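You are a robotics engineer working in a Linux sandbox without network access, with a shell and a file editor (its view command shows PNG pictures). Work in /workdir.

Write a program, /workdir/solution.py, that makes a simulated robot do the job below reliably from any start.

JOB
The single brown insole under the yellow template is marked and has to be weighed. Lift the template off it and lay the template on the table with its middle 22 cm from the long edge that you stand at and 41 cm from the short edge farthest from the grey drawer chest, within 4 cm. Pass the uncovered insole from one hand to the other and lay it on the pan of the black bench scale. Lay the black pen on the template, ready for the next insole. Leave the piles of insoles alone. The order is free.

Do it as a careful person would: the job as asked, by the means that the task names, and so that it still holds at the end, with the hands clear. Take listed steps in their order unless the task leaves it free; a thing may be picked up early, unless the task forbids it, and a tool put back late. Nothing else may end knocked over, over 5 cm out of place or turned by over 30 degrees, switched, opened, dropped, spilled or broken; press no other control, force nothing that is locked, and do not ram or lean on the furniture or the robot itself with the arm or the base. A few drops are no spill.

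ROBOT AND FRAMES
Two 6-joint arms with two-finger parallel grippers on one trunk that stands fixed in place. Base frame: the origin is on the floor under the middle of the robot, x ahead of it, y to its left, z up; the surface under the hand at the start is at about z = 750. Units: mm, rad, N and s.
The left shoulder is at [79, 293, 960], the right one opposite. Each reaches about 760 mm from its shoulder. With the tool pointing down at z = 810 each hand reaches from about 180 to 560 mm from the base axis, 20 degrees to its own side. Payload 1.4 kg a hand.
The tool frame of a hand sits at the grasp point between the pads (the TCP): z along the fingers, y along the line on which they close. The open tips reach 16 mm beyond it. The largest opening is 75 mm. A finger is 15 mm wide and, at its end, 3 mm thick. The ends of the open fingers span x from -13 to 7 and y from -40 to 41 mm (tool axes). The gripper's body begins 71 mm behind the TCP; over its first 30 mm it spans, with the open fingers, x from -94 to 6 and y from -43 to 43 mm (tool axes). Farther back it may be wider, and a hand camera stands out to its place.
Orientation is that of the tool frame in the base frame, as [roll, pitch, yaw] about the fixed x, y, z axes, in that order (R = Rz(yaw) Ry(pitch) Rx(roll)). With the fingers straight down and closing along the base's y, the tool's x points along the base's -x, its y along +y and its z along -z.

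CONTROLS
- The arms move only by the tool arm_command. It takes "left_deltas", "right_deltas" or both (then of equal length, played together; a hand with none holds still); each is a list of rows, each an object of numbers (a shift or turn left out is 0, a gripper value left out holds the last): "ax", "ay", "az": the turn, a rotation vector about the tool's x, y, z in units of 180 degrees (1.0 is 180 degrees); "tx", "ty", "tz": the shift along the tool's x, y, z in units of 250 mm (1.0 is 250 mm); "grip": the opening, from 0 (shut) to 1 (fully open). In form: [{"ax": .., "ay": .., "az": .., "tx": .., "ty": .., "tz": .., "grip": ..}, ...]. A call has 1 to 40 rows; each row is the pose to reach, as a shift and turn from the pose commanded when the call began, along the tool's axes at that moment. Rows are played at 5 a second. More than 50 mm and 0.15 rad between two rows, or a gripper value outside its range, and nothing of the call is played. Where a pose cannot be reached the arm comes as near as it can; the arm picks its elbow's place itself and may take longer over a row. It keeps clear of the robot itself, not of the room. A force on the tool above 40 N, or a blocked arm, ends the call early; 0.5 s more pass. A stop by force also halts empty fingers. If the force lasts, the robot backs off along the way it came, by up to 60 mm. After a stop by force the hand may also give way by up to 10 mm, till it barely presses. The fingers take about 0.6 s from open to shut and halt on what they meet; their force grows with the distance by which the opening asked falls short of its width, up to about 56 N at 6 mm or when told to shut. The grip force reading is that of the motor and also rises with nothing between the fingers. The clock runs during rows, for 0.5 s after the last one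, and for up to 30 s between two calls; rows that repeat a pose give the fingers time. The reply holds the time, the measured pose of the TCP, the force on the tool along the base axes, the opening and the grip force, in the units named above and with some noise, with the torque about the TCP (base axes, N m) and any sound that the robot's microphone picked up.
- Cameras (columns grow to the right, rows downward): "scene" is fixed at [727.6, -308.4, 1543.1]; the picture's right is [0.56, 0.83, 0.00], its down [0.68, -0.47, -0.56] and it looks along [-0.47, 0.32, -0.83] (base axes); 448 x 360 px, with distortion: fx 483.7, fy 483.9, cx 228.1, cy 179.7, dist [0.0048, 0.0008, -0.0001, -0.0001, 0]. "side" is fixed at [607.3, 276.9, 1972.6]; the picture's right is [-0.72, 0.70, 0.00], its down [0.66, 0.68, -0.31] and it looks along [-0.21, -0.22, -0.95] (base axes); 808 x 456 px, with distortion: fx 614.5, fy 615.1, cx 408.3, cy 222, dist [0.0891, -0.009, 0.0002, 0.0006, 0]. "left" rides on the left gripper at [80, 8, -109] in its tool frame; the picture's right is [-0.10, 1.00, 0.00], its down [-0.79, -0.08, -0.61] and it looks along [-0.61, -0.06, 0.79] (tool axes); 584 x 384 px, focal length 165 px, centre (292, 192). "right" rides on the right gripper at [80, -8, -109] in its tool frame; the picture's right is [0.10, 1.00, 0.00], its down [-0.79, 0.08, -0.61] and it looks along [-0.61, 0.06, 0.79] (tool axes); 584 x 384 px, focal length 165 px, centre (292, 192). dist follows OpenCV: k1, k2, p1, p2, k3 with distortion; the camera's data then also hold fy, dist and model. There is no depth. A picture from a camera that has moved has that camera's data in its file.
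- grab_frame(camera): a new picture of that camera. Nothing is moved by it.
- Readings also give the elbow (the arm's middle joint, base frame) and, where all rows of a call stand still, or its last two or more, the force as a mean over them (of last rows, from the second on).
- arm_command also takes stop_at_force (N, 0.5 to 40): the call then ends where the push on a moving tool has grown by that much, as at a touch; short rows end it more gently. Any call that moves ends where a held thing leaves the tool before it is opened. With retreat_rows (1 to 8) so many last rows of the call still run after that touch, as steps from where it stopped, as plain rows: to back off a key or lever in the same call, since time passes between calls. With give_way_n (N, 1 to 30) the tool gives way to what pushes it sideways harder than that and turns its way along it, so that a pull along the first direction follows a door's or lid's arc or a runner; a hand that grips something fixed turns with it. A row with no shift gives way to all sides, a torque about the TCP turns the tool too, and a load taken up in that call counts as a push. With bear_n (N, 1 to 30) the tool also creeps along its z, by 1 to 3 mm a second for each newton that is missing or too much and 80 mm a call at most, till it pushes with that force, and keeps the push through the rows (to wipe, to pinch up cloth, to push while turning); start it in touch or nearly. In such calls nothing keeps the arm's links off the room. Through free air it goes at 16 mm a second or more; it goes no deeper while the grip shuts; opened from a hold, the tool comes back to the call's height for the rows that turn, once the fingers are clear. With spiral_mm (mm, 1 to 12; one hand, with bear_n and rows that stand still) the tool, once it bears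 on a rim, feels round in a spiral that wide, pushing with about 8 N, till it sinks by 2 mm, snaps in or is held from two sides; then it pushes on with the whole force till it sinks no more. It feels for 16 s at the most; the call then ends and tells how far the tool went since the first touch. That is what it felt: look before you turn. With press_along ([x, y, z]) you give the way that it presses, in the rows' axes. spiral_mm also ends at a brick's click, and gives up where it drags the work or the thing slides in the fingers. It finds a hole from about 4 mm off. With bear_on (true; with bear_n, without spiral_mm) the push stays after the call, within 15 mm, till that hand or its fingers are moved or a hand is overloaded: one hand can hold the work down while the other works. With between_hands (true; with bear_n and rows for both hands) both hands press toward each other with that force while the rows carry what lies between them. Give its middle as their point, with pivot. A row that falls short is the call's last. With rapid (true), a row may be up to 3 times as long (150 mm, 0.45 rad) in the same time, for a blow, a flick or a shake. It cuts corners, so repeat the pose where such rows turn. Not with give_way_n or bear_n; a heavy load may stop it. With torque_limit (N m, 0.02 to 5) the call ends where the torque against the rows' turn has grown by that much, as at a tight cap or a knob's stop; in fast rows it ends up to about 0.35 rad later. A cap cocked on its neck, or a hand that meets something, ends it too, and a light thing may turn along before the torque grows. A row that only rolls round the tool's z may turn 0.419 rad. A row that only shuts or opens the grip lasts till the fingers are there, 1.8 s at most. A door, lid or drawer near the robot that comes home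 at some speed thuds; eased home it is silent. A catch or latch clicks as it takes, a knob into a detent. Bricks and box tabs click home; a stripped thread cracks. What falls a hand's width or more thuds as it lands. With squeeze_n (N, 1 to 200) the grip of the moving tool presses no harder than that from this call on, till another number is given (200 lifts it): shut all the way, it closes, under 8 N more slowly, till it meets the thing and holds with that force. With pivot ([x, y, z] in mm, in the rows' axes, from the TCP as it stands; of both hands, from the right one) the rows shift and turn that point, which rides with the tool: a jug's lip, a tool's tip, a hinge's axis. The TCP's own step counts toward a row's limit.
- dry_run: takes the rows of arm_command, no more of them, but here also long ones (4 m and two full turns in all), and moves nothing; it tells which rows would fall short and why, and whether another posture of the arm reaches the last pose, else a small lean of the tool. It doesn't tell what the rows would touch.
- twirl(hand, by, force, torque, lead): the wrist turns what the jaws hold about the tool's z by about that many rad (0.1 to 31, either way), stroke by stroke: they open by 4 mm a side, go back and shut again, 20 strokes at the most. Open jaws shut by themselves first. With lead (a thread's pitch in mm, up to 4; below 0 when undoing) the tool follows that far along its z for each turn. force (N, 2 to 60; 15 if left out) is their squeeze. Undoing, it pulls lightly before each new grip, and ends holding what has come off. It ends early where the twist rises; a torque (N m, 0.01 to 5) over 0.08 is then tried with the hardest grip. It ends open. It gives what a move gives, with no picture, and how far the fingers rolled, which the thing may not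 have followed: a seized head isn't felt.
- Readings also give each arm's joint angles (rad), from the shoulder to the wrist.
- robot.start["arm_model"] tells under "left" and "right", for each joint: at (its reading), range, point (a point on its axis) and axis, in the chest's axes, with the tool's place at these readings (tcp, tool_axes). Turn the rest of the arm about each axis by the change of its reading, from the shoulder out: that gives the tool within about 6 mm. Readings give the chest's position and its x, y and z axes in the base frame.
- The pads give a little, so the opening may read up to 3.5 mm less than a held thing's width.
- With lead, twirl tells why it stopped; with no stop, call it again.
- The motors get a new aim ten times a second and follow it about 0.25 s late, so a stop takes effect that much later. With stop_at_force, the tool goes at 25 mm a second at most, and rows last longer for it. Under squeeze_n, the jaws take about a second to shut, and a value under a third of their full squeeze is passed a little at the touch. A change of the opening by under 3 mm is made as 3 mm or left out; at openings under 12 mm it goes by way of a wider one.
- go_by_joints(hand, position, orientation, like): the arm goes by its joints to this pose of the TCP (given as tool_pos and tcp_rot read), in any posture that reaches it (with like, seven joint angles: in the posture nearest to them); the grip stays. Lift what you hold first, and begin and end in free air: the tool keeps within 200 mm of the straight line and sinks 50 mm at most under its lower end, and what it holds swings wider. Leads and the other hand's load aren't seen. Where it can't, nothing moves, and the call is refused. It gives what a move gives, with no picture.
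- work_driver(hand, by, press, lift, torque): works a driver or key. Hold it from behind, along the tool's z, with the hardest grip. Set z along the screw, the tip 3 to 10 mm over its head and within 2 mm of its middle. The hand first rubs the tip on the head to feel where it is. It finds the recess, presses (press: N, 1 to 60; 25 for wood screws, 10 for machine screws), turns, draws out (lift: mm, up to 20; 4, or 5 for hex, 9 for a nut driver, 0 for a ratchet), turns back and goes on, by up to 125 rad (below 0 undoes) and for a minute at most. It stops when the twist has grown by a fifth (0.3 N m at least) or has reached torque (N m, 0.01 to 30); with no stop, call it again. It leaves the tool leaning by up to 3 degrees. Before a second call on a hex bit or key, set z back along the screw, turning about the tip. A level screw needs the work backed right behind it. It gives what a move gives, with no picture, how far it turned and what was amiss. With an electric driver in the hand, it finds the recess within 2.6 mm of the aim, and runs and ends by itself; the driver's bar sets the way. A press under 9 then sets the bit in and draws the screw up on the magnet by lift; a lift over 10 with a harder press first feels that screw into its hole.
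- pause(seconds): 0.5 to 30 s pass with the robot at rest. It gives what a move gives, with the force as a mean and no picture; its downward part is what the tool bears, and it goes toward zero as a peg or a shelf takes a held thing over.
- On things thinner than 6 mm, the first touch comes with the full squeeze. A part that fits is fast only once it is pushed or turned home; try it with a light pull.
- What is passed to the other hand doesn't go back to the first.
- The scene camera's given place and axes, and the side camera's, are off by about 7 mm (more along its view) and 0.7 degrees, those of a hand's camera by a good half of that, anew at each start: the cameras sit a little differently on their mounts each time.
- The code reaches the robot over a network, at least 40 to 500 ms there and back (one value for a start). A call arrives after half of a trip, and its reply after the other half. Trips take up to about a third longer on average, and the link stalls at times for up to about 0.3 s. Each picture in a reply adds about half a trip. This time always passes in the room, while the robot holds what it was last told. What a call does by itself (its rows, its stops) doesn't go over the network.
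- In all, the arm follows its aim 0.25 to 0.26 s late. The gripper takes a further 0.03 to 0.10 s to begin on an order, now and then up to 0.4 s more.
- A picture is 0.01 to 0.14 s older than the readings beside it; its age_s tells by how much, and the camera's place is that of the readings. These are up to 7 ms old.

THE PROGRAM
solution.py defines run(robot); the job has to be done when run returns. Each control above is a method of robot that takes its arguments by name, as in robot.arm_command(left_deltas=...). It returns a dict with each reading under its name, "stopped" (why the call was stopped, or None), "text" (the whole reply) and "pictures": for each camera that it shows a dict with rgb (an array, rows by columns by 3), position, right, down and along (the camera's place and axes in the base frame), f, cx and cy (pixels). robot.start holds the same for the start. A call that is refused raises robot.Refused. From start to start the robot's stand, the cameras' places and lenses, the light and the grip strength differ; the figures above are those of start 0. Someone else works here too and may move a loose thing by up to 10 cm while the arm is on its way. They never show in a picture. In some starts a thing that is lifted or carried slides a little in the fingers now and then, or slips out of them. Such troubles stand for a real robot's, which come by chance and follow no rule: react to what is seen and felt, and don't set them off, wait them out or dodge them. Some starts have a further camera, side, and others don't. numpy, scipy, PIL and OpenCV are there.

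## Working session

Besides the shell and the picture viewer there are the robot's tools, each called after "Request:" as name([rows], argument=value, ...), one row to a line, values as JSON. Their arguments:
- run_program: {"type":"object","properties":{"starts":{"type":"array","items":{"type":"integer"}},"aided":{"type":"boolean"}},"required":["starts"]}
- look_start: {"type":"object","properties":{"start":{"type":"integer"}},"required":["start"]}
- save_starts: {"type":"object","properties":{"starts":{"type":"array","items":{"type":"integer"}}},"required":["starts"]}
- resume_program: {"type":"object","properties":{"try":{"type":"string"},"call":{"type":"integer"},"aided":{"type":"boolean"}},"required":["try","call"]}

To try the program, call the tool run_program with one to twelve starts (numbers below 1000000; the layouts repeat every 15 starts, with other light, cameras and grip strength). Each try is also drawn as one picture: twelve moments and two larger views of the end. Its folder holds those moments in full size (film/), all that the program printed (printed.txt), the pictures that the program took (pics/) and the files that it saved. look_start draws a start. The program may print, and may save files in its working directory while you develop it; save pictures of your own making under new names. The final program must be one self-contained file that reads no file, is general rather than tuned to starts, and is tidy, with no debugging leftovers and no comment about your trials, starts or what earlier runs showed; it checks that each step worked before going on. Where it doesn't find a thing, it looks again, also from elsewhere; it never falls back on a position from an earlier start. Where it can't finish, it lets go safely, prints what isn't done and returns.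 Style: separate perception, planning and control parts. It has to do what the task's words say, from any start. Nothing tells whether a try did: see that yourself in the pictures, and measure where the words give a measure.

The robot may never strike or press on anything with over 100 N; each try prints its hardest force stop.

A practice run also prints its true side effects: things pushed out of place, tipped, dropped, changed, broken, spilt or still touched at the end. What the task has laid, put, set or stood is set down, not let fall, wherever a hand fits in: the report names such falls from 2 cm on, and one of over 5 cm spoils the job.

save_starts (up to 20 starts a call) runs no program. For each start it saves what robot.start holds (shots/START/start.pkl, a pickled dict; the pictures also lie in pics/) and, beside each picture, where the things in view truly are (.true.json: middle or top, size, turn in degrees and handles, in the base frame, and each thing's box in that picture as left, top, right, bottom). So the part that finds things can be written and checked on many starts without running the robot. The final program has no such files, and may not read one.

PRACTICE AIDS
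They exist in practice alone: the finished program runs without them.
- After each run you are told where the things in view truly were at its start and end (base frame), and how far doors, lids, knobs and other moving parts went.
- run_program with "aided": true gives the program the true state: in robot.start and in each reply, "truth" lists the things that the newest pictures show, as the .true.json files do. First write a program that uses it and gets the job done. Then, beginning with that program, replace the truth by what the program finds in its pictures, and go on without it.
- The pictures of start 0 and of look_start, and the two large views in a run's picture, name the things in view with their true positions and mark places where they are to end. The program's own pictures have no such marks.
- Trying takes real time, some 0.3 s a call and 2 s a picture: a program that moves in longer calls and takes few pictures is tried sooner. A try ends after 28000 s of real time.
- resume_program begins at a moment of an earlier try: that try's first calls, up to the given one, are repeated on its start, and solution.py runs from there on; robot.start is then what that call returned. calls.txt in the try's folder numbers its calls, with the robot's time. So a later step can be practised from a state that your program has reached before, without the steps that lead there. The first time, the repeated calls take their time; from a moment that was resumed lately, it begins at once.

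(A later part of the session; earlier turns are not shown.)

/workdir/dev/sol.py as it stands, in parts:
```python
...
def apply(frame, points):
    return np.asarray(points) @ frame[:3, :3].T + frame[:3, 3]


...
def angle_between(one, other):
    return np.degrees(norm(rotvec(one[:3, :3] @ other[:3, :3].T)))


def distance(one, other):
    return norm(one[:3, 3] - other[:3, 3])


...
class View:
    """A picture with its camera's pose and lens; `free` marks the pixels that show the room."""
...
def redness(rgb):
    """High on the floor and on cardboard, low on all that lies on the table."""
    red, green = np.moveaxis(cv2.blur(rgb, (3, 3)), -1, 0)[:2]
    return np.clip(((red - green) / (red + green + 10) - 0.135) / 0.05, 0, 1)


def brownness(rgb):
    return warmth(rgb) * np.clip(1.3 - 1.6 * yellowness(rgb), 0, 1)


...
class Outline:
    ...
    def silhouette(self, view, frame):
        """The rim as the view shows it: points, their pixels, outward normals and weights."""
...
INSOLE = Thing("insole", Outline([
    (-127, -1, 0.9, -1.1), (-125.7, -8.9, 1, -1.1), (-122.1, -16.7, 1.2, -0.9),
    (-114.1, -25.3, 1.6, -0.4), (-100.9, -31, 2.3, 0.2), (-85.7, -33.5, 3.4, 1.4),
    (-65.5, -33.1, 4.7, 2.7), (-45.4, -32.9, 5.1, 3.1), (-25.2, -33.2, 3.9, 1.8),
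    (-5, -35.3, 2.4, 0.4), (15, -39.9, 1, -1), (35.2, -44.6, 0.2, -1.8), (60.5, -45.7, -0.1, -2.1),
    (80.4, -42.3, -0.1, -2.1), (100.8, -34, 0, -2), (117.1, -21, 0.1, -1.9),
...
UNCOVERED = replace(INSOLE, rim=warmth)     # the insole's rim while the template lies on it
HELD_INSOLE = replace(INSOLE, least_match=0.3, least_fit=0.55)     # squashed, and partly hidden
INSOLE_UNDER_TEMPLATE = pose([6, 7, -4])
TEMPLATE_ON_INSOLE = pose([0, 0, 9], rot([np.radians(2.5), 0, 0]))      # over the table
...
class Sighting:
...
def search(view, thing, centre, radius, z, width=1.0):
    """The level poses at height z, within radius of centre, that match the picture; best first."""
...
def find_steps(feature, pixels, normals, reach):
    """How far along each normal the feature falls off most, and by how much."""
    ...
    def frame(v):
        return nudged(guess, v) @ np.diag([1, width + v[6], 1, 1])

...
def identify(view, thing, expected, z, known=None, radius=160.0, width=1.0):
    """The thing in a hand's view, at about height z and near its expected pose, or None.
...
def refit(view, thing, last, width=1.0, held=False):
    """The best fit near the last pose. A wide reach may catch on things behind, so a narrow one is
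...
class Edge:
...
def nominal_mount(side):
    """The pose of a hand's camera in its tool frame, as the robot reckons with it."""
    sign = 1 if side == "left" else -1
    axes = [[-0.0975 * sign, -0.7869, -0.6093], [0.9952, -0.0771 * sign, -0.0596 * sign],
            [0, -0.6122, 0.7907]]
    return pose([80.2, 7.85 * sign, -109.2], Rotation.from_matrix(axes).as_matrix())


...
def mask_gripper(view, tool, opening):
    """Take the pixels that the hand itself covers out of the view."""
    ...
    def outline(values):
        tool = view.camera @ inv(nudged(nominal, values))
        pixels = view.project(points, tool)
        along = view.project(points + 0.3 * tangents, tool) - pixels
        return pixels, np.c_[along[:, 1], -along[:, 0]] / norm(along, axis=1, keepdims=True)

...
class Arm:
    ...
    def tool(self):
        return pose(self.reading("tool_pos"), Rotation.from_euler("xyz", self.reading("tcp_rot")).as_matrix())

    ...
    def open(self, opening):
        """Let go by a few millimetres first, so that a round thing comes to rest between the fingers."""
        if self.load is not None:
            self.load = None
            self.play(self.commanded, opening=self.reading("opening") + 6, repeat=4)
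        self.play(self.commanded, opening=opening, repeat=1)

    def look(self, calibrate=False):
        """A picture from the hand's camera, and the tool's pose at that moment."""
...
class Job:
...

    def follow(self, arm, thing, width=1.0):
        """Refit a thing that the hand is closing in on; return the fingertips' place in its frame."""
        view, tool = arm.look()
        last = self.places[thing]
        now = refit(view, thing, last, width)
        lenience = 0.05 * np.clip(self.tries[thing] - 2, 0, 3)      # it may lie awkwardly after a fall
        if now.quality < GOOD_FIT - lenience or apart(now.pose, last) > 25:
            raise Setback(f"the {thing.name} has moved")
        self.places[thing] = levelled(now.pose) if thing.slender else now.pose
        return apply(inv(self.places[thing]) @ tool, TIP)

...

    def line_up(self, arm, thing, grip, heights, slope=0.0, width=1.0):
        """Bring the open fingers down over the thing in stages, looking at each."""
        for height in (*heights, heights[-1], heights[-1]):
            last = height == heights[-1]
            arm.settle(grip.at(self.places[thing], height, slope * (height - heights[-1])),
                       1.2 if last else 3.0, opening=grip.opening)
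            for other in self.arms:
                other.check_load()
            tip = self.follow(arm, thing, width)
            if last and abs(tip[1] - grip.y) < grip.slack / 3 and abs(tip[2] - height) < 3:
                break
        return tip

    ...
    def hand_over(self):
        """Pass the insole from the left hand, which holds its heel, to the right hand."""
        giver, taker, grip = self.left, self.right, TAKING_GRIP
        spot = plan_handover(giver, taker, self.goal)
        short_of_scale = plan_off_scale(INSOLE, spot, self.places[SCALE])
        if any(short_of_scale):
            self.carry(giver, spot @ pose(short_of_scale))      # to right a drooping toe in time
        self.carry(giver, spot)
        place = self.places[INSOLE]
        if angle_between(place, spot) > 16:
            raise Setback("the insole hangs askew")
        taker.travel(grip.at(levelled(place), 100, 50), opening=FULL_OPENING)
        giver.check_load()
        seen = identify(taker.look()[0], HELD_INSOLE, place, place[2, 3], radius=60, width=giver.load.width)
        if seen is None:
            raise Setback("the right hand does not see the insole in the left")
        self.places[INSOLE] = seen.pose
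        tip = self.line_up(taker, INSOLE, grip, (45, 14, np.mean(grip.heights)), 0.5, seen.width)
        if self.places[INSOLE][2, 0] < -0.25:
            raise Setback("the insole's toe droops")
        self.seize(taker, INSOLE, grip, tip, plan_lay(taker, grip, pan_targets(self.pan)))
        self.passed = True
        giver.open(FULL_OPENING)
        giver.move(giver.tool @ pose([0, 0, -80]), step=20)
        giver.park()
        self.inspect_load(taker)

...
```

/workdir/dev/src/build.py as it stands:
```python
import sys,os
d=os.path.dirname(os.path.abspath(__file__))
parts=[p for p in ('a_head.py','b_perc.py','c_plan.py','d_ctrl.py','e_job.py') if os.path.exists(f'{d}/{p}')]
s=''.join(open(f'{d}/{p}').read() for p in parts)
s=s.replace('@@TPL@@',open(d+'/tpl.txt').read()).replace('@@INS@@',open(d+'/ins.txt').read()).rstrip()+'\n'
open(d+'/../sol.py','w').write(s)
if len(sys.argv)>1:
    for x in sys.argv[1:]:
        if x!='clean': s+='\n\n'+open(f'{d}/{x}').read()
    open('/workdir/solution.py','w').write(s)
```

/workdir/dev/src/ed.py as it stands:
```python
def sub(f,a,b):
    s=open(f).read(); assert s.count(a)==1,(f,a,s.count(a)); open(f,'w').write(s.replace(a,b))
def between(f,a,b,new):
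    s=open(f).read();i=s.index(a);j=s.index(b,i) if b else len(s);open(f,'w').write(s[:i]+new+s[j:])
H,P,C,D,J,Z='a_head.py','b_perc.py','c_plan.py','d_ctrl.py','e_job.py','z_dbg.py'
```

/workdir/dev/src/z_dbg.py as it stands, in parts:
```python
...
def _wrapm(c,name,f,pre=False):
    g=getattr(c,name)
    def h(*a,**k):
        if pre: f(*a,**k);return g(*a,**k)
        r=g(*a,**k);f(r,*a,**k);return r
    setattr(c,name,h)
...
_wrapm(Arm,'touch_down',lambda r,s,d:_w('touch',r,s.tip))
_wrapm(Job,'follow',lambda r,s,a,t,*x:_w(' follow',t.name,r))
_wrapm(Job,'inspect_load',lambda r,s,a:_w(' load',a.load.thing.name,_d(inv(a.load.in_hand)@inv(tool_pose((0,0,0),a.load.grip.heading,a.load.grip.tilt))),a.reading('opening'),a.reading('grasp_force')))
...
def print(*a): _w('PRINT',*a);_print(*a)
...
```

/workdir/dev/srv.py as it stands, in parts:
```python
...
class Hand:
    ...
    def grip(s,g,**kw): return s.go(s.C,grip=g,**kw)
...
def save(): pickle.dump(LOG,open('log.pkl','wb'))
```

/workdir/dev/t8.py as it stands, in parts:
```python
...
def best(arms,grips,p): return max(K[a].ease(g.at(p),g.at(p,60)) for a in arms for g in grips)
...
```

Request:
run_program(starts=[333710], aided=true)

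```text
start 333710: the program ran to its end; ended at 506 s after 365 calls; force stops 0; side effects: none; picture: runs/046_start333710/film.png
truly, at the start (base frame, mm): left marking template middle [572.0, 169.0, 759.0], turned -45.0 degrees; table marking spot top [552.0, -14.0, 750.0], turned -135.0 degrees; right insole middle [580.0, 170.0, 756.0], turned -45.0 degrees; bench scale pan top [451.0, -154.0, 768.0], turned -135.0 degrees; pen middle [376.0, 59.0, 755.0], turned -108.0 degrees; bench scale tare button middle [339.0, -120.0, 769.0], slid to -0.0 (shut 0.0, open 2.0); bench scale middle [438.0, -141.0, 759.0], turned -135.0 degrees; marked left insole middle [344.0, -408.0, 805.0], turned 136.0 degrees; paper slip middle [612.0, -202.0, 751.0], its own corners [[603.0, -158.0, 750.0], [568.0, -193.0, 750.0], [620.0, -245.0, 750.0], [655.0, -210.0, 750.0]], 100% lying open; marked left insole middle [344.0, -418.0, 818.0], turned 132.0 degrees; marked left insole middle [359.0, -396.0, 768.0], turned 137.0 degrees; marked left insole middle [354.0, -411.0, 793.0], turned 136.0 degrees; marked left insole middle [346.0, -425.0, 824.0], turned 131.0 degrees; marked left insole middle [349.0, -422.0, 812.0], turned 132.0 degrees; marked left insole middle [356.0, -416.0, 799.0], turned 135.0 degrees; marked left insole middle [362.0, -415.0, 787.0], turned 138.0 degrees
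truly, at the end (base frame, mm): left marking template middle [536.0, 19.0, 755.0], turned -47.0 degrees; table marking spot top [552.0, -14.0, 750.0], turned -135.0 degrees; right insole middle [450.0, -156.0, 773.0], turned -135.0 degrees; bench scale pan top [451.0, -154.0, 768.0], turned -135.0 degrees; pen middle [554.0, 7.0, 764.0], turned -46.0 degrees; marked left insole middle [346.0, -425.0, 824.0], turned 131.0 degrees; marked left insole middle [344.0, -418.0, 818.0], turned 132.0 degrees; marked left insole middle [349.0, -422.0, 812.0], turned 132.0 degrees; marked left insole middle [344.0, -408.0, 805.0], turned 136.0 degrees; marked left insole middle [356.0, -416.0, 799.0], turned 135.0 degrees; marked left insole middle [354.0, -411.0, 793.0], turned 136.0 degrees; marked left insole middle [362.0, -415.0, 787.0], turned 138.0 degrees; marked left insole middle [370.0, -414.0, 781.0], turned 138.0 degrees; marked left insole middle [365.0, -411.0, 775.0], turned 136.0 degrees; marked left insole middle [359.0, -396.0, 768.0], turned 137.0 degrees; marked left insole middle [371.0, -406.0, 761.0], turned 142.0 degrees
truly, parts that move: bench scale tare button slides from 0 (shut) to 2 (open) mm: -0 at the start, -0 to -0 on the way, -0 at the end
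Setback in passing the insole from hand to hand onto the scale: the insole has moved.
Setback in passing the insole from hand to hand onto the scale: the insole has moved.
Done: laying the template at its place on the table
Done: passing the insole from hand to hand onto the scale
Done: laying the pen on the template
```

```bash
cd /workdir/dev && grep -n "hand_over\|PRINT\|follow\|fit .* insole" ../runs/046_start333710/trace.txt | awk -F: '{print $2}' | awk '$1>125 && $1<345' | cut -c1-120 | uniq | head -90
```

```text
 126.7   fit 24 insole 1.00 w1.00 [582.4 167.6 748.6] [  1.7   1.1 -46.3]
 126.7  follow insole [-80.9  -1.3   5.8]
 135.6   fit 25 insole 1.00 w1.00 [582.2 166.9 747.8] [  1.6   1.  -46.3]
 135.6  follow insole [-78.7   1.   -2.8]
 143.9   fit 26 insole 0.79 w0.68 [-58.5  -0.2  68.9] [ 179.9  -40.5 -179.4]
 143.9 == hand_over
 149.7   fit 27 insole 0.67 w0.68 [-67.2  -0.5  54.2] [ 179.7  -33.2 -179.1]
 149.7   fit 27 insole 0.61 w0.67 [-57.5  -0.5  70.4] [ 179.6  -41.4 -179.4]
 149.7   fit 27 insole 0.59 w0.67 [-56.6  -1.4  73.4] [ 179.   -42.4 -178.9]
 149.7   fit 27 insole 0.00 w0.67 [-40.   -0.2  85.6] [ 179.5  -57.6 -179.1]
 149.7   fit 27 insole 0.66 w0.67 [-66.   -0.6  52.3] [ 179.7  -33.4 -179. ]
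 149.7   fit 27 insole 0.41 w0.68 [-70.9  -0.2  43. ] [ 180.   -28.7 -179.1]
 152.9   fit 28 insole 0.64 w0.68 [-66.7  -0.9  55.8] [ 179.6  -33.9 -178.9]
 152.9   fit 28 insole 0.58 w0.67 [-58.6  -0.2  68.2] [-179.8  -40.5 -179.5]
 152.9   fit 28 insole 0.46 w0.67 [-53.6  -0.9  78.7] [ 179.8  -45.  -179.3]
 152.9   fit 28 insole 0.00 w0.67 [-40.   -0.2  85.6] [ 179.5  -57.6 -179.1]
 152.9   fit 28 insole 0.42 w0.68 [-73.5   1.3  32.2] [-179.5  -24.8 -179.7]
 152.9   fit 28 insole 0.12 w0.68 [-77.   -0.3  37.1] [-180.   -20.4 -179.3]
 157.6   fit 29 insole 0.76 w0.70 [464.1  97.8 818.3] [ -3.9  11.6 -94.6]
 162.3   fit 30 insole 0.59 w0.69 [469.8  94.2 816.2] [ -0.6   4.6 -97.3]
 162.3   fit 30 insole 0.60 w0.71 [468.4  95.  816.6] [  1.3   6.3 -96.6]
 162.3 PRINT Setback in passing the insole from hand to hand onto the scale
 207.2   fit 31 insole 1.00 w1.00 [583.5 176.5 750.5] [  1.8   0.9 -46.5]
 211.2   fit 32 insole 1.00 w1.00 [583.9 175.2 748.9] [  1.6   1.2 -45.6]
 211.2  follow insole [-82.1   0.4  41.1]
 214.3   fit 33 insole 1.00 w1.00 [582.9 171.7 748. ] [  1.6   1.1 -45.8]
 214.3  follow insole [-83.3   1.   12.7]
 217.3   fit 34 insole 1.00 w1.00 [582.5 171.  748.3] [  1.6   1.1 -45.9]
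 217.3  follow insole [-81.2  -0.9   5. ]
 223.9   fit 35 insole 1.00 w1.00 [582.7 170.3 747.6] [  1.7   1.  -45.9]
 223.9  follow insole [-81.2  -0.5  -2.6]
 230.9   fit 36 insole 0.77 w0.68 [-60.1   0.5  69.7] [-179.6  -39.9 -179.9]
 230.9   fit 36 insole 0.77 w0.68 [-60.2   0.5  69.7] [-179.6  -39.9 -179.9]
 230.9 == hand_over
 236.8   fit 37 insole 0.64 w0.67 [-58.3  -0.2  71.2] [ 179.6  -41.2 -179.6]
 236.8   fit 37 insole 0.64 w0.67 [-58.2  -0.2  71.2] [ 179.5  -41.2 -179.5]
 240.0   fit 38 insole 0.68 w0.68 [-66.4  -0.6  58.4] [ 179.4  -34.7 -179.2]
 240.0   fit 38 insole 0.56 w0.68 [-59.6  -0.2  68.7] [ 179.9  -40.1 -179.5]
 240.0   fit 38 insole 0.45 w0.67 [-52.1  -0.1  80.7] [ 179.8  -46.1 -179.7]
 240.0   fit 38 insole 0.00 w0.67 [-39.1  -0.2  87.8] [ 179.3  -58.4 -179.4]
 240.0   fit 38 insole 0.42 w0.68 [-72.8   1.5  34.6] [-179.8  -25.8 -179.9]
 240.0   fit 38 insole 0.19 w0.67 [-71.9   0.5  57.6] [ 179.6  -27.4 -179.6]
 244.8   fit 39 insole 0.77 w0.70 [466.   99.8 822. ] [ -4.1  10.5 -95. ]
 248.3   fit 40 insole 0.64 w0.71 [470.5  97.4 820. ] [  2.7   5.7 -96.6]
 248.3  follow insole [18.1 -4.4 43.9]
 251.6   fit 41 insole 0.61 w0.71 [468.1  97.8 818.1] [  2.    2.6 -95.5]
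 251.6   fit 41 insole 0.62 w0.71 [468.1  97.8 818.1] [  2.2   2.7 -95.5]
 251.6  follow insole [ 0.5  1.3 16.5]
 255.8   fit 42 insole 0.59 w0.71 [472.2  96.3 820.5] [ -2.1   3.4 -96.3]
 255.8   fit 42 insole 0.58 w0.72 [471.9  95.3 819.9] [ -0.1   3.9 -96.4]
 255.8 PRINT Setback in passing the insole from hand to hand onto the scale
 301.9   fit 43 insole 1.00 w1.00 [584.4 179.6 749.9] [  1.6   0.9 -46.7]
 305.8   fit 44 insole 1.00 w1.00 [584.7 178.3 748.8] [  1.6   1.2 -45.9]
 305.8  follow insole [-82.2  -0.6  38.8]
 312.3   fit 45 insole 1.00 w1.00 [583.7 174.3 748.4] [  1.6   1.1 -46.2]
 312.3  follow insole [-83.9   1.5  12.2]
 318.8   fit 46 insole 1.00 w1.00 [583.6 174.1 748.5] [  1.6   1.  -46.2]
 318.8  follow insole [-81.6  -2.5   4.5]
 327.6   fit 47 insole 1.00 w1.00 [583.6 173.8 747.8] [  1.6   1.  -46.1]
 327.6  follow insole [-80.   -1.8  -2.9]
 336.0   fit 48 insole 0.79 w0.68 [-60.4   1.   69.9] [-180.   -40.1  179.8]
 336.0 == hand_over
 341.8   fit 49 insole 0.59 w0.67 [-59.    0.   71.8] [ 179.3  -41.3 -179.8]
 341.8   fit 49 insole 0.60 w0.67 [-58.9   0.   71.8] [ 179.3  -41.3 -179.8]
 341.8   fit 49 insole 0.61 w0.68 [-58.6  -0.2  73.2] [ 179.2  -41.7 -179.7]
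 341.8   fit 49 insole 0.00 w0.68 [-41.5   1.   87.1] [-179.9  -57.3  179.7]
```

```bash
cd /workdir/dev && cat > t46.py <<'EOF'
import sys,pickle,numpy as np,cv2
import sol as S
from PIL import Image
def load(d):
    return pickle.load(open(f'/workdir/runs/{d}/log.pkl','rb'))
def getview(P,i):
    cam,p,rd,mounts,truth=P[i]
    v=S.View(p);nom=S.nominal_mount(cam);tool=v.camera@np.linalg.inv(nom)
    v.camera=tool@mounts[0 if cam=='left' else 1];S.mask_gripper(v,tool,rd[cam+'_opening']);return v,tool
def overlay(v,frame,width,feat=None,box=(110,0,474,300),k=2):
    F=frame@np.diag([1,width,1,1]);pts,px,n,w=S.INSOLE.outline.silhouette(v,F)
    g=np.maximum(0.7*v.focal[0]/np.linalg.norm(S.apply(F,pts)-v.camera[:3,3],axis=1),1)
    f=S.INSOLE.rim(v.rgb);off,fall=S.find_steps(f,px,n*g[:,None],2)
    im=np.clip(v.rgb,0,255).astype(np.uint8) if feat is None else np.dstack([np.clip(f*200,0,255).astype(np.uint8)]*3)
    im=cv2.resize(im[box[1]:box[3],box[0]:box[2]],None,fx=k,fy=k)
    for p,o,fl in zip(px,off,fall):
        c=(255,0,0) if fl<0.25 else (0,255,0) if abs(o)<1.2 else (0,80,255)
        cv2.circle(im,(int((p[0]-box[0]+.5)*k),int((p[1]-box[1]+.5)*k)),2,c,-1)
    return im
if __name__=='__main__':
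    L,P=load(sys.argv[1]);ims=[]
    for i in map(int,sys.argv[2:]):
        e=max((e for e in L if e[1]==i and e[2]=='insole'),key=lambda e:e[6]);v,tool=getview(P,i);v.camera=e[3]
        ims.append(np.vstack([overlay(v,e[5],e[7],k=1.3),overlay(v,e[5],e[7],1,k=1.3)]))
    Image.fromarray(np.hstack(ims)).save('out/t.png')
EOF
python3 t46.py 046_start333710 30 42 37
```

```text
(no output)
```

View /workdir/dev/out/t.png

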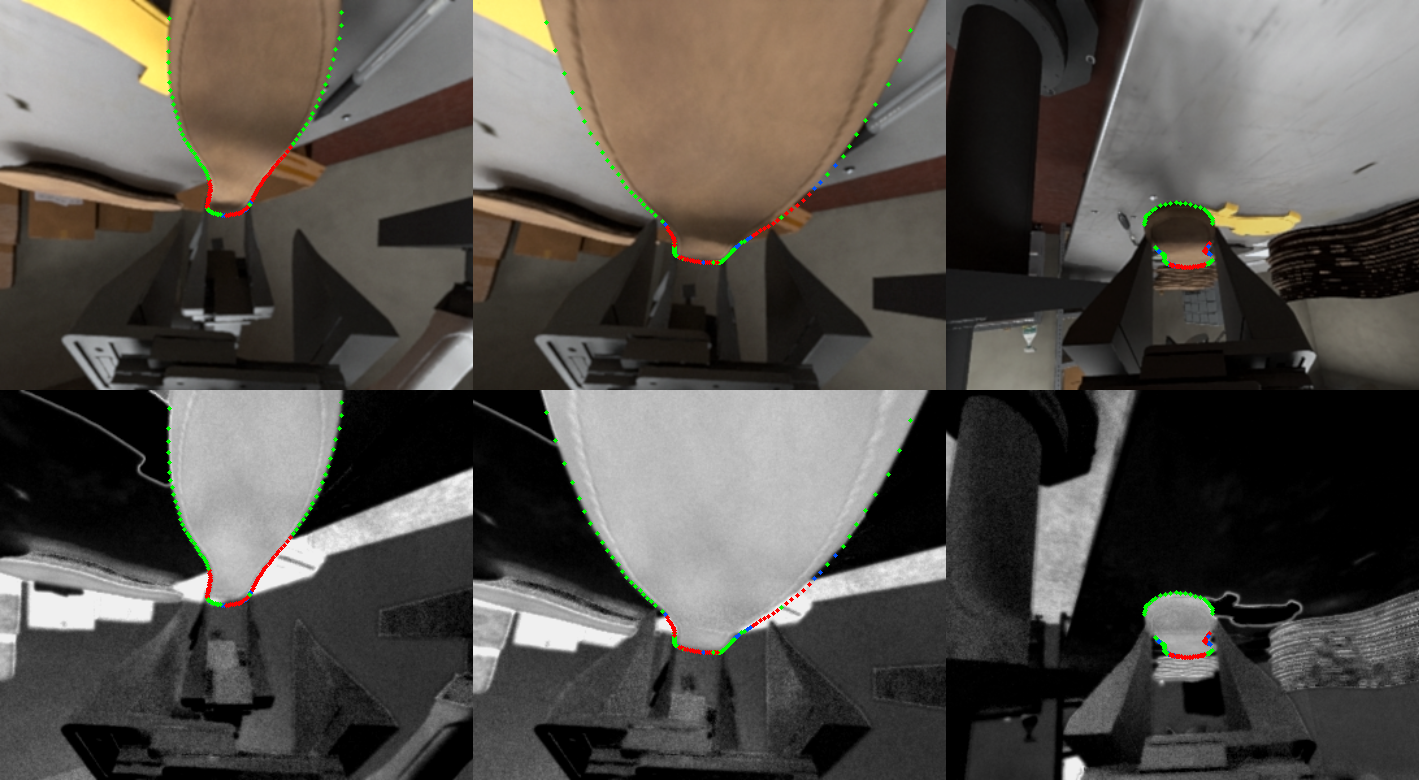

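```bash
cd /workdir/dev && cat > t47.py <<'EOF'
import sys,glob,pickle,numpy as np,re
from dataclasses import replace
from multiprocessing import Pool
import sol as S
from t46 import getview
V={'old':S.INSOLE,'nored':replace(S.INSOLE,rim=lambda rgb:S.brownness(rgb)*(1-S.redness(rgb))),
   'half':replace(S.INSOLE,rim=lambda rgb:S.brownness(rgb)*(1-0.75*S.redness(rgb)))}
def one(d):
    L,P=pickle.load(open(d+'/log.pkl','rb'));out=[]
    T=open(d+'/trace.txt').read().split('\n');on=False;ho=set()
    for l in T:
        if '== hand_over' in l: on=True
        if '== seize' in l or '== recover' in l: on=False
        m=re.search(r'fit (\d+) insole',l)
        if m and on: ho.add(int(m[1]))
    for i in sorted({e[1] for e in L if e[2]=='insole'}):
        E=[e for e in L if e[1]==i and e[2]=='insole'];best=max(E,key=lambda e:e[6])
        if P[i][0] not in('left','right') or best[6]<0.5: continue
        v,tool=getview(P,i);held=np.linalg.norm(best[3][:3,3])<200
        v.camera=best[3];kind='held-'+P[i][0] if held else 'taker' if i in ho else 'lying'
        if kind=='lying' and any(e[1]==i and e[2]=='template' for e in L): continue
        g=E[0][4] if held else best[4]
        R={k:S.refit(v,t,g,best[7] if best[7]<0.98 else 1.0,held) for k,t in V.items()}
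        out.append((d[14:],i,kind,{k:(r.quality,r.pose) for k,r in R.items()}))
    return out
if __name__=='__main__':
    D=[d for r in sys.argv[1:] for d in sorted(glob.glob(f'/workdir/runs/{r}_start*'))]
    with Pool(6) as p: R=sum(p.map(one,D),[])
    pickle.dump(R,open('out/t47.pkl','wb'))
    for kind in('taker','held-left','held-right','lying'):
        X=[r for r in R if r[2]==kind];print(kind,len(X))
        for k in V:
            q=np.array([r[3][k][0] for r in X]);dd=np.array([S.distance(r[3][k][1],r[3]['old'][1]) for r in X])
            print('  ',k,'q pct 0,2,10,50',np.percentile(q,[0,2,10,50]).round(2),'n<0.62',(q<0.62).sum(),'shift 50,90,100',np.percentile(dd,[50,90,100]).round(1))
EOF
nproc; time OMP_NUM_THREADS=1 python3 t47.py 034 038 040 041 042 043 046
```

```text
2
taker 279
   old q pct 0,2,10,50 [0.55 0.61 0.7  0.79] n<0.62 9 shift 50,90,100 [0. 0. 0.]
   nored q pct 0,2,10,50 [0.58 0.65 0.78 0.86] n<0.62 4 shift 50,90,100 [ 0.7  4.3 16.4]
   half q pct 0,2,10,50 [0.58 0.64 0.77 0.85] n<0.62 4 shift 50,90,100 [ 0.6  3.5 16.9]
held-left 101
   old q pct 0,2,10,50 [0.2  0.54 0.61 0.74] n<0.62 11 shift 50,90,100 [0. 0. 0.]
   nored q pct 0,2,10,50 [0.18 0.46 0.55 0.68] n<0.62 21 shift 50,90,100 [ 0.7  2.6 15.4]
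   half q pct 0,2,10,50 [0.19 0.52 0.59 0.69] n<0.62 18 shift 50,90,100 [ 0.4  1.9 17.9]
held-right 81
   old q pct 0,2,10,50 [0.58 0.68 0.75 0.86] n<0.62 1 shift 50,90,100 [0. 0. 0.]
   nored q pct 0,2,10,50 [0.62 0.73 0.8  0.9 ] n<0.62 1 shift 50,90,100 [0.1 1.4 5.4]
   half q pct 0,2,10,50 [0.61 0.72 0.78 0.89] n<0.62 1 shift 50,90,100 [0.1 1.  5.5]
lying 645
   old q pct 0,2,10,50 [0.36 0.63 0.81 0.98] n<0.62 12 shift 50,90,100 [0. 0. 0.]
   nored q pct 0,2,10,50 [0.36 0.61 0.79 0.98] n<0.62 17 shift 50,90,100 [ 0.   0.3 41.4]
   half q pct 0,2,10,50 [0.36 0.61 0.79 0.98] n<0.62 14 shift 50,90,100 [ 0.   0.2 40.9]
real	1m1.594s
user	1m53.951s
sys	0m1.688s
```

```bash
cd /workdir/dev && python3 - <<'EOF'
import pickle,numpy as np,sol as S
R=[r for r in pickle.load(open('out/t47.pkl','rb')) if r[2]=='taker']
np.set_printoptions(precision=1,suppress=True)
for r in R:
    o,n=r[3]['old'],r[3]['nored']
    if min(o[0],n[0])<0.66 or S.distance(o[1],n[1])>7 or n[0]<o[0]-0.04:
        print(r[0],r[1],'%.2f %.2f'%(o[0],n[0]),(np.linalg.inv(o[1])@n[1])[:3,3],'ang %.1f'%S.angle_between(o[1],n[1]))
EOF
```

```text
034_start124 24 0.96 0.91 [-0.7 -0.3  0.2] ang 0.9
034_start125 27 0.71 0.65 [ 8.2 -9.7 -3.4] ang 5.2
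034_start132 25 0.84 0.73 [-0.5 -0.4  0.2] ang 0.3
038_start1005 25 0.88 0.83 [ 0.9  0.3 -0.4] ang 0.5
038_start1006 21 0.84 0.78 [-0.7 -0.   0.1] ang 0.4
038_start1006 22 0.66 0.64 [ 0.4  0.2 -0.9] ang 1.4
038_start1007 27 0.90 0.83 [ 0.4 -0.2 -0.2] ang 0.6
038_start1007 28 0.67 0.61 [ -6.4  11.4 -10. ] ang 16.4
038_start1007 30 0.83 0.85 [ 3.4 -2.   6.4] ang 6.1
038_start1007 32 0.66 0.66 [2.7 1.  2.7] ang 2.5
038_start1022 25 0.79 0.79 [-5.2  1.1 -8.8] ang 8.3
038_start1037 24 0.83 0.79 [-0.4  0.2  0. ] ang 0.5
038_start1037 25 0.78 0.70 [ 3.4 -2.1 -1.3] ang 1.0
038_start1037 26 0.78 0.84 [-3.  -1.  -7.1] ang 7.4
040_start2012 42 0.64 0.91 [-1.2  1.  -3.1] ang 9.2
040_start2012 53 0.55 0.59 [1.  0.6 1.1] ang 0.8
040_start2017 48 0.79 0.77 [ -3.4  -1.7 -10.8] ang 14.0
040_start2017 49 0.58 0.58 [ 0.2 -0.1  0.2] ang 0.1
040_start2017 51 0.62 0.61 [0.4 0.1 0.3] ang 0.2
041_start2016 30 0.80 0.87 [-3.3 -0.1 -7. ] ang 8.2
042_start0 23 0.77 0.84 [-3.4  0.6 -7.5] ang 10.1
042_start1007 32 0.77 0.88 [ -5.1   0.  -12.3] ang 9.0
042_start2013 24 0.78 0.87 [-3.3 -0.1 -6.8] ang 7.1
043_start135 28 0.79 0.86 [-2.8  0.5 -6.6] ang 8.3
043_start140 30 0.64 0.80 [-1.4 -0.6  0. ] ang 1.5
043_start140 31 0.61 0.75 [-2.2  2.2 -1.4] ang 4.7
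043_start140 32 0.59 0.82 [-0.2  0.9 -0.8] ang 0.9
043_start141 41 0.76 0.74 [ -5.    1.4 -11.5] ang 14.2
043_start142 33 0.60 0.84 [-0.5  0.2  0.6] ang 2.6
043_start142 35 0.63 0.73 [-0.1  0.   0.1] ang 0.2
043_start143 27 0.72 0.88 [ -5.8   0.5 -10.8] ang 4.4
046_start333710 30 0.61 0.75 [-0.5  0.5  0.8] ang 3.0
046_start333710 40 0.66 0.82 [-0.9  1.   0.2] ang 3.6
046_start333710 41 0.62 0.88 [-1.1  0.9 -0.7] ang 1.9
046_start333710 42 0.62 0.76 [-0.1  0.1  0.3] ang 0.5
046_start333710 53 0.65 0.79 [-0.9  1.1  0.1] ang 2.7
046_start333710 54 0.58 0.82 [ 0.1  0.4 -0.3] ang 0.4
```

```bash
cd /workdir/dev/src && cp -r ../src ../src_bak5 && cat > /tmp/e.py <<'EOF'
from ed import *
sub(P,'''HELD_INSOLE = replace(INSOLE, least_match=0.3, least_fit=0.55)     # squashed, and partly hidden
''','''OFFERED = replace(INSOLE, rim=lambda rgb: brownness(rgb) * (1 - redness(rgb)), least_match=0.3,
                  least_fit=0.55)           # held out to the other hand: squashed, and seen against the floor
''')
sub(J,'''    def follow(self, arm, thing, width=1.0):
        """Refit a thing that the hand is closing in on; return the fingertips' place in its frame."""
        view, tool = arm.look()
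        last = self.places[thing]
        now = refit(view, thing, last, width)
''','''    def follow(self, arm, thing, seen_as=None, width=1.0):
        """Refit a thing that the hand is closing in on; return the fingertips' place in its frame."""
        view, tool = arm.look()
        last = self.places[thing]
        now = refit(view, seen_as or thing, last, width)
''')
sub(J,'def line_up(self, arm, thing, grip, heights, slope=0.0, width=1.0):','def line_up(self, arm, thing, grip, heights, slope=0.0, **looks):')
sub(J,'tip = self.follow(arm, thing, width)','tip = self.follow(arm, thing, **looks)')
sub(J,'seen = identify(taker.look()[0], HELD_INSOLE, place,','seen = identify(taker.look()[0], OFFERED, place,')
sub(J,'''        tip = self.line_up(taker, INSOLE, grip, (45, 14, np.mean(grip.heights)), 0.5, seen.width)
''','''        stages = 45, 14, np.mean(grip.heights)
        tip = self.line_up(taker, INSOLE, grip, stages, 0.5, seen_as=OFFERED, width=seen.width)
''')
sub(Z,"_wrapm(Job,'follow',lambda r,s,a,t,*x:","_wrapm(Job,'follow',lambda r,s,a,t,*x,**k:")
EOF
PYTHONPATH=. python3 /tmp/e.py && grep -n HELD_INSOLE *.py; python3 build.py z_dbg.py && python3 /tmp/lint.py ../sol.py
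```

```text
unused top run
no doc __init__ 14
no doc __init__ 10
no doc __init__ 9
1526 lines
```

Request:
run_program(starts=[333710,140,142,141,143,138], aided=true)

```text
start 333710: the program ran to its end; ended at 321 s after 232 calls; force stops 0; side effects: none; picture: runs/047_start333710/film.png
truly, at the start (base frame, mm): left marking template middle [572.0, 169.0, 759.0], turned -45.0 degrees; table marking spot top [552.0, -14.0, 750.0], turned -135.0 degrees; right insole middle [580.0, 170.0, 756.0], turned -45.0 degrees; bench scale pan top [451.0, -154.0, 768.0], turned -135.0 degrees; pen middle [376.0, 59.0, 755.0], turned -108.0 degrees; bench scale tare button middle [339.0, -120.0, 769.0], slid to -0.0 (shut 0.0, open 2.0); bench scale middle [438.0, -141.0, 759.0], turned -135.0 degrees; marked left insole middle [344.0, -408.0, 805.0], turned 136.0 degrees; paper slip middle [612.0, -202.0, 751.0], its own corners [[603.0, -158.0, 750.0], [568.0, -193.0, 750.0], [620.0, -245.0, 750.0], [655.0, -210.0, 750.0]], 100% lying open; marked left insole middle [344.0, -418.0, 818.0], turned 132.0 degrees; marked left insole middle [359.0, -396.0, 768.0], turned 137.0 degrees; marked left insole middle [354.0, -411.0, 793.0], turned 136.0 degrees; marked left insole middle [346.0, -425.0, 824.0], turned 131.0 degrees; marked left insole middle [349.0, -422.0, 812.0], turned 132.0 degrees; marked left insole middle [356.0, -416.0, 799.0], turned 135.0 degrees; marked left insole middle [362.0, -415.0, 787.0], turned 138.0 degrees
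truly, at the end (base frame, mm): left marking template middle [542.0, 25.0, 755.0], turned -47.0 degrees; table marking spot top [552.0, -14.0, 750.0], turned -135.0 degrees; right insole middle [443.0, -152.0, 773.0], turned -134.0 degrees; bench scale pan top [451.0, -154.0, 768.0], turned -135.0 degrees; pen middle [557.0, 11.0, 764.0], turned -46.0 degrees; marked left insole middle [346.0, -425.0, 824.0], turned 131.0 degrees; marked left insole middle [344.0, -418.0, 818.0], turned 132.0 degrees; marked left insole middle [349.0, -422.0, 812.0], turned 132.0 degrees; marked left insole middle [344.0, -408.0, 805.0], turned 136.0 degrees; marked left insole middle [356.0, -416.0, 799.0], turned 135.0 degrees; marked left insole middle [354.0, -411.0, 793.0], turned 136.0 degrees; marked left insole middle [362.0, -415.0, 787.0], turned 138.0 degrees; marked left insole middle [370.0, -414.0, 781.0], turned 138.0 degrees; marked left insole middle [365.0, -411.0, 775.0], turned 136.0 degrees; marked left insole middle [359.0, -396.0, 768.0], turned 137.0 degrees; marked left insole middle [371.0, -406.0, 761.0], turned 142.0 degrees
truly, parts that move: bench scale tare button slides from 0 (shut) to 2 (open) mm: -0 at the start, -0 to -0 on the way, -0 at the end
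Done: laying the template at its place on the table
Done: passing the insole from hand to hand onto the scale
Done: laying the pen on the template

start 140: the program ran to its end; ended at 293 s after 284 calls; force stops 0; side effects: none; picture: runs/047_start140/film.png
truly, at the start (base frame, mm): left marking template middle [572.0, 169.0, 759.0], turned -45.0 degrees; table marking spot top [552.0, -14.0, 750.0], turned -135.0 degrees; right insole middle [580.0, 170.0, 756.0], turned -45.0 degrees; bench scale pan top [451.0, -154.0, 768.0], turned -135.0 degrees; pen middle [376.0, 59.0, 755.0], turned -108.0 degrees; bench scale tare button middle [339.0, -119.0, 769.0], slid to -0.0 (shut 0.0, open 2.0); bench scale middle [438.0, -141.0, 759.0], turned -135.0 degrees; marked left insole middle [344.0, -408.0, 805.0], turned 136.0 degrees; marked left insole middle [344.0, -418.0, 818.0], turned 132.0 degrees; marked left insole middle [346.0, -425.0, 824.0], turned 131.0 degrees; marked left insole middle [349.0, -422.0, 812.0], turned 132.0 degrees; marked left insole middle [354.0, -411.0, 793.0], turned 136.0 degrees; marked left insole middle [356.0, -416.0, 799.0], turned 135.0 degrees; marked left insole middle [359.0, -396.0, 768.0], turned 137.0 degrees; marked left insole middle [363.0, -415.0, 787.0], turned 138.0 degrees; marked left insole middle [365.0, -411.0, 775.0], turned 136.0 degrees
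truly, at the end (base frame, mm): left marking template middle [547.0, 30.0, 755.0], turned -46.0 degrees; table marking spot top [552.0, -14.0, 750.0], turned -135.0 degrees; right insole middle [446.0, -154.0, 773.0], turned -137.0 degrees; bench scale pan top [451.0, -154.0, 768.0], turned -135.0 degrees; pen middle [560.0, 16.0, 764.0], turned -46.0 degrees; marked left insole middle [346.0, -425.0, 824.0], turned 131.0 degrees; marked left insole middle [344.0, -418.0, 818.0], turned 132.0 degrees; marked left insole middle [349.0, -422.0, 812.0], turned 132.0 degrees; marked left insole middle [344.0, -408.0, 805.0], turned 136.0 degrees; marked left insole middle [356.0, -416.0, 799.0], turned 135.0 degrees; marked left insole middle [354.0, -411.0, 793.0], turned 136.0 degrees; marked left insole middle [363.0, -415.0, 787.0], turned 138.0 degrees; marked left insole middle [371.0, -414.0, 781.0], turned 138.0 degrees; marked left insole middle [365.0, -411.0, 775.0], turned 136.0 degrees; marked left insole middle [359.0, -396.0, 768.0], turned 137.0 degrees; marked left insole middle [371.0, -405.0, 761.0], turned 142.0 degrees
truly, parts that move: bench scale tare button slides from 0 (shut) to 2 (open) mm: -0 at the start, -0 to -0 on the way, -0 at the end
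Setback in laying the template at its place on the table: the template slipped out of the left hand.
Done: laying the template at its place on the table
Done: passing the insole from hand to hand onto the scale
Done: laying the pen on the template

start 142: the program ran to its end; ended at 207 s after 216 calls; force stops 0; side effects: none; picture: runs/047_start142/film.png
truly, at the start (base frame, mm): left marking template middle [608.0, 205.0, 759.0], turned -45.0 degrees; table marking spot top [587.0, 21.0, 750.0], turned -135.0 degrees; right insole middle [616.0, 206.0, 756.0], turned -45.0 degrees; bench scale pan top [486.0, -119.0, 768.0], turned -135.0 degrees; pen middle [412.0, 95.0, 755.0], turned -108.0 degrees; bench scale tare button middle [374.0, -84.0, 769.0], slid to -0.0 (shut 0.0, open 2.0); bench scale middle [474.0, -106.0, 759.0], turned -135.0 degrees; marked left insole middle [379.0, -373.0, 805.0], turned 136.0 degrees; marked left insole middle [379.0, -383.0, 818.0], turned 132.0 degrees; marked left insole middle [381.0, -389.0, 824.0], turned 131.0 degrees; marked left insole middle [385.0, -386.0, 812.0], turned 132.0 degrees; marked left insole middle [389.0, -376.0, 793.0], turned 136.0 degrees; marked left insole middle [391.0, -381.0, 799.0], turned 135.0 degrees; marked left insole middle [394.0, -361.0, 768.0], turned 137.0 degrees; marked left insole middle [398.0, -380.0, 787.0], turned 138.0 degrees; marked left insole middle [400.0, -376.0, 775.0], turned 136.0 degrees
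truly, at the end (base frame, mm): left marking template middle [580.0, 54.0, 755.0], turned -47.0 degrees; table marking spot top [587.0, 21.0, 750.0], turned -135.0 degrees; right insole middle [492.0, -125.0, 773.0], turned -135.0 degrees; bench scale pan top [486.0, -119.0, 768.0], turned -135.0 degrees; pen middle [596.0, 39.0, 764.0], turned -46.0 degrees; marked left insole middle [381.0, -389.0, 824.0], turned 131.0 degrees; marked left insole middle [379.0, -383.0, 818.0], turned 132.0 degrees; marked left insole middle [385.0, -386.0, 812.0], turned 132.0 degrees; marked left insole middle [379.0, -373.0, 805.0], turned 136.0 degrees; marked left insole middle [391.0, -381.0, 799.0], turned 135.0 degrees; marked left insole middle [389.0, -376.0, 793.0], turned 136.0 degrees; marked left insole middle [398.0, -380.0, 787.0], turned 138.0 degrees; marked left insole middle [406.0, -379.0, 781.0], turned 138.0 degrees; marked left insole middle [400.0, -376.0, 775.0], turned 136.0 degrees; marked left insole middle [394.0, -361.0, 768.0], turned 137.0 degrees; marked left insole middle [406.0, -370.0, 761.0], turned 142.0 degrees
truly, parts that move: bench scale tare button slides from 0 (shut) to 2 (open) mm: -0 at the start, -0 to -0 on the way, -0 at the end
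Done: laying the template at its place on the table
Done: passing the insole from hand to hand onto the scale
Done: laying the pen on the template

start 141: the program ran to its end; ended at 219 s after 220 calls; force stops 0; side effects: none; picture: runs/047_start141/film.png
truly, at the start (base frame, mm): left marking template middle [501.0, 98.0, 759.0], turned -45.0 degrees; table marking spot top [481.0, -85.0, 750.0], turned -135.0 degrees; right insole middle [510.0, 99.0, 756.0], turned -45.0 degrees; bench scale pan top [380.0, -225.0, 768.0], turned -135.0 degrees; pen middle [305.0, -11.0, 755.0], turned -108.0 degrees; bench scale middle [368.0, -212.0, 759.0], turned -135.0 degrees; bench scale tare button middle [268.0, -190.0, 769.0], slid to -0.0 (shut 0.0, open 2.0); paper slip middle [541.0, -272.0, 751.0], its own corners [[532.0, -228.0, 750.0], [497.0, -264.0, 750.0], [549.0, -316.0, 750.0], [585.0, -281.0, 750.0]], 100% lying open; wedge insole middle [645.0, -217.0, 842.0], turned -148.0 degrees; wedge insole middle [643.0, -206.0, 835.0], turned -148.0 degrees; wedge insole middle [642.0, -209.0, 828.0], turned -145.0 degrees; wedge insole middle [636.0, -194.0, 812.0], turned -147.0 degrees; wedge insole middle [653.0, -229.0, 849.0], turned -150.0 degrees; wedge insole middle [642.0, -198.0, 820.0], turned -146.0 degrees; wedge insole middle [663.0, -246.0, 864.0], turned -152.0 degrees; wedge insole middle [663.0, -236.0, 857.0], turned -153.0 degrees
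truly, at the end (base frame, mm): left marking template middle [467.0, -50.0, 755.0], turned -46.0 degrees; table marking spot top [481.0, -85.0, 750.0], turned -135.0 degrees; right insole middle [371.0, -228.0, 773.0], turned -136.0 degrees; bench scale pan top [380.0, -225.0, 768.0], turned -135.0 degrees; pen middle [483.0, -65.0, 764.0], turned -45.0 degrees; marked left insole middle [275.0, -495.0, 824.0], turned 131.0 degrees; marked left insole middle [273.0, -489.0, 818.0], turned 132.0 degrees; marked left insole middle [279.0, -492.0, 812.0], turned 132.0 degrees; marked left insole middle [273.0, -479.0, 805.0], turned 136.0 degrees; marked left insole middle [285.0, -487.0, 799.0], turned 135.0 degrees; marked left insole middle [283.0, -482.0, 793.0], turned 136.0 degrees; marked left insole middle [292.0, -486.0, 787.0], turned 138.0 degrees; marked left insole middle [300.0, -485.0, 781.0], turned 138.0 degrees; marked left insole middle [294.0, -482.0, 775.0], turned 136.0 degrees; marked left insole middle [288.0, -467.0, 768.0], turned 137.0 degrees; marked left insole middle [300.0, -476.0, 761.0], turned 142.0 degrees
truly, parts that move: bench scale tare button slides from 0 (shut) to 2 (open) mm: -0 at the start, -0 to -0 on the way, -0 at the end
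Setback in passing the insole from hand to hand onto the scale: the insole has moved.
Done: laying the template at its place on the table
Done: passing the insole from hand to hand onto the scale
Done: laying the pen on the template

start 143: the program ran to its end; ended at 232 s after 220 calls; force stops 0; side effects: none; picture: runs/047_start143/film.png
truly, at the start (base frame, mm): left marking template middle [608.0, 63.0, 759.0], turned -45.0 degrees; table marking spot top [587.0, -120.0, 750.0], turned -135.0 degrees; right insole middle [616.0, 64.0, 756.0], turned -45.0 degrees; bench scale pan top [486.0, -260.0, 768.0], turned -135.0 degrees; pen middle [412.0, -47.0, 755.0], turned -108.0 degrees; bench scale tare button middle [374.0, -226.0, 769.0], slid to -0.0 (shut 0.0, open 2.0); bench scale middle [474.0, -247.0, 759.0], turned -135.0 degrees; marked left insole middle [379.0, -514.0, 805.0], turned 136.0 degrees; marked left insole middle [379.0, -524.0, 818.0], turned 132.0 degrees; marked left insole middle [381.0, -531.0, 824.0], turned 131.0 degrees; marked left insole middle [385.0, -528.0, 812.0], turned 132.0 degrees; marked left insole middle [389.0, -517.0, 793.0], turned 136.0 degrees; marked left insole middle [394.0, -502.0, 768.0], turned 137.0 degrees; marked left insole middle [391.0, -522.0, 799.0], turned 135.0 degrees; marked left insole middle [398.0, -521.0, 787.0], turned 138.0 degrees; marked left insole middle [400.0, -517.0, 775.0], turned 136.0 degrees
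truly, at the end (base frame, mm): left marking template middle [572.0, -96.0, 755.0], turned -45.0 degrees; table marking spot top [587.0, -120.0, 750.0], turned -135.0 degrees; right insole middle [487.0, -266.0, 773.0], turned -134.0 degrees; bench scale pan top [486.0, -260.0, 768.0], turned -135.0 degrees; pen middle [587.0, -113.0, 764.0], turned -44.0 degrees; marked left insole middle [379.0, -524.0, 818.0], turned 132.0 degrees; marked left insole middle [381.0, -531.0, 824.0], turned 131.0 degrees; marked left insole middle [379.0, -514.0, 805.0], turned 136.0 degrees; marked left insole middle [385.0, -528.0, 812.0], turned 132.0 degrees; marked left insole middle [391.0, -522.0, 799.0], turned 135.0 degrees; marked left insole middle [389.0, -517.0, 793.0], turned 136.0 degrees; marked left insole middle [398.0, -521.0, 787.0], turned 138.0 degrees; marked left insole middle [394.0, -502.0, 768.0], turned 137.0 degrees; marked left insole middle [406.0, -520.0, 781.0], turned 138.0 degrees; marked left insole middle [400.0, -517.0, 775.0], turned 136.0 degrees; bench scale tare button middle [374.0, -226.0, 769.0], slid to -0.0 (shut 0.0, open 2.0)
truly, parts that move: bench scale tare button slides from 0 (shut) to 2 (open) mm: -0 at the start, -0 to -0 on the way, -0 at the end
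Done: laying the template at its place on the table
Done: passing the insole from hand to hand onto the scale
Done: laying the pen on the template

start 138: the program ran to its end; ended at 264 s after 207 calls; force stops 0; side effects: none; picture: runs/047_start138/film.png
truly, at the start (base frame, mm): left marking template middle [537.0, 134.0, 759.0], turned -45.0 degrees; table marking spot top [516.0, -49.0, 750.0], turned -135.0 degrees; right insole middle [545.0, 135.0, 756.0], turned -45.0 degrees; bench scale pan top [416.0, -190.0, 768.0], turned -135.0 degrees; pen middle [341.0, 24.0, 755.0], turned -108.0 degrees; bench scale tare button middle [303.0, -155.0, 769.0], slid to -0.0 (shut 0.0, open 2.0); bench scale middle [403.0, -177.0, 759.0], turned -135.0 degrees; marked left insole middle [308.0, -444.0, 805.0], turned 136.0 degrees; marked left insole middle [308.0, -454.0, 818.0], turned 132.0 degrees; marked left insole middle [311.0, -460.0, 824.0], turned 131.0 degrees; marked left insole middle [314.0, -457.0, 812.0], turned 132.0 degrees; marked left insole middle [318.0, -447.0, 793.0], turned 136.0 degrees; marked left insole middle [321.0, -452.0, 799.0], turned 135.0 degrees; marked left insole middle [324.0, -432.0, 768.0], turned 137.0 degrees; paper slip middle [576.0, -237.0, 751.0], its own corners [[568.0, -193.0, 750.0], [532.0, -228.0, 750.0], [585.0, -281.0, 750.0], [620.0, -245.0, 750.0]], 100% lying open; marked left insole middle [327.0, -450.0, 787.0], turned 138.0 degrees
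truly, at the end (base frame, mm): left marking template middle [501.0, -13.0, 755.0], turned -45.0 degrees; table marking spot top [516.0, -49.0, 750.0], turned -135.0 degrees; right insole middle [417.0, -189.0, 773.0], turned -136.0 degrees; bench scale pan top [416.0, -190.0, 768.0], turned -135.0 degrees; pen middle [517.0, -27.0, 764.0], turned -45.0 degrees; marked left insole middle [311.0, -460.0, 824.0], turned 131.0 degrees; marked left insole middle [308.0, -454.0, 818.0], turned 132.0 degrees; marked left insole middle [314.0, -457.0, 812.0], turned 132.0 degrees; marked left insole middle [308.0, -444.0, 805.0], turned 136.0 degrees; marked left insole middle [321.0, -452.0, 799.0], turned 135.0 degrees; marked left insole middle [318.0, -447.0, 793.0], turned 136.0 degrees; marked left insole middle [327.0, -450.0, 787.0], turned 138.0 degrees; marked left insole middle [335.0, -449.0, 781.0], turned 138.0 degrees; marked left insole middle [330.0, -446.0, 775.0], turned 136.0 degrees; marked left insole middle [324.0, -432.0, 768.0], turned 137.0 degrees; marked left insole middle [335.0, -441.0, 761.0], turned 142.0 degrees
truly, parts that move: bench scale tare button slides from 0 (shut) to 2 (open) mm: -0 at the start, -0 to -0 on the way, -0 at the end
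Done: laying the template at its place on the table
Done: passing the insole from hand to hand onto the scale
Done: laying the pen on the template
```

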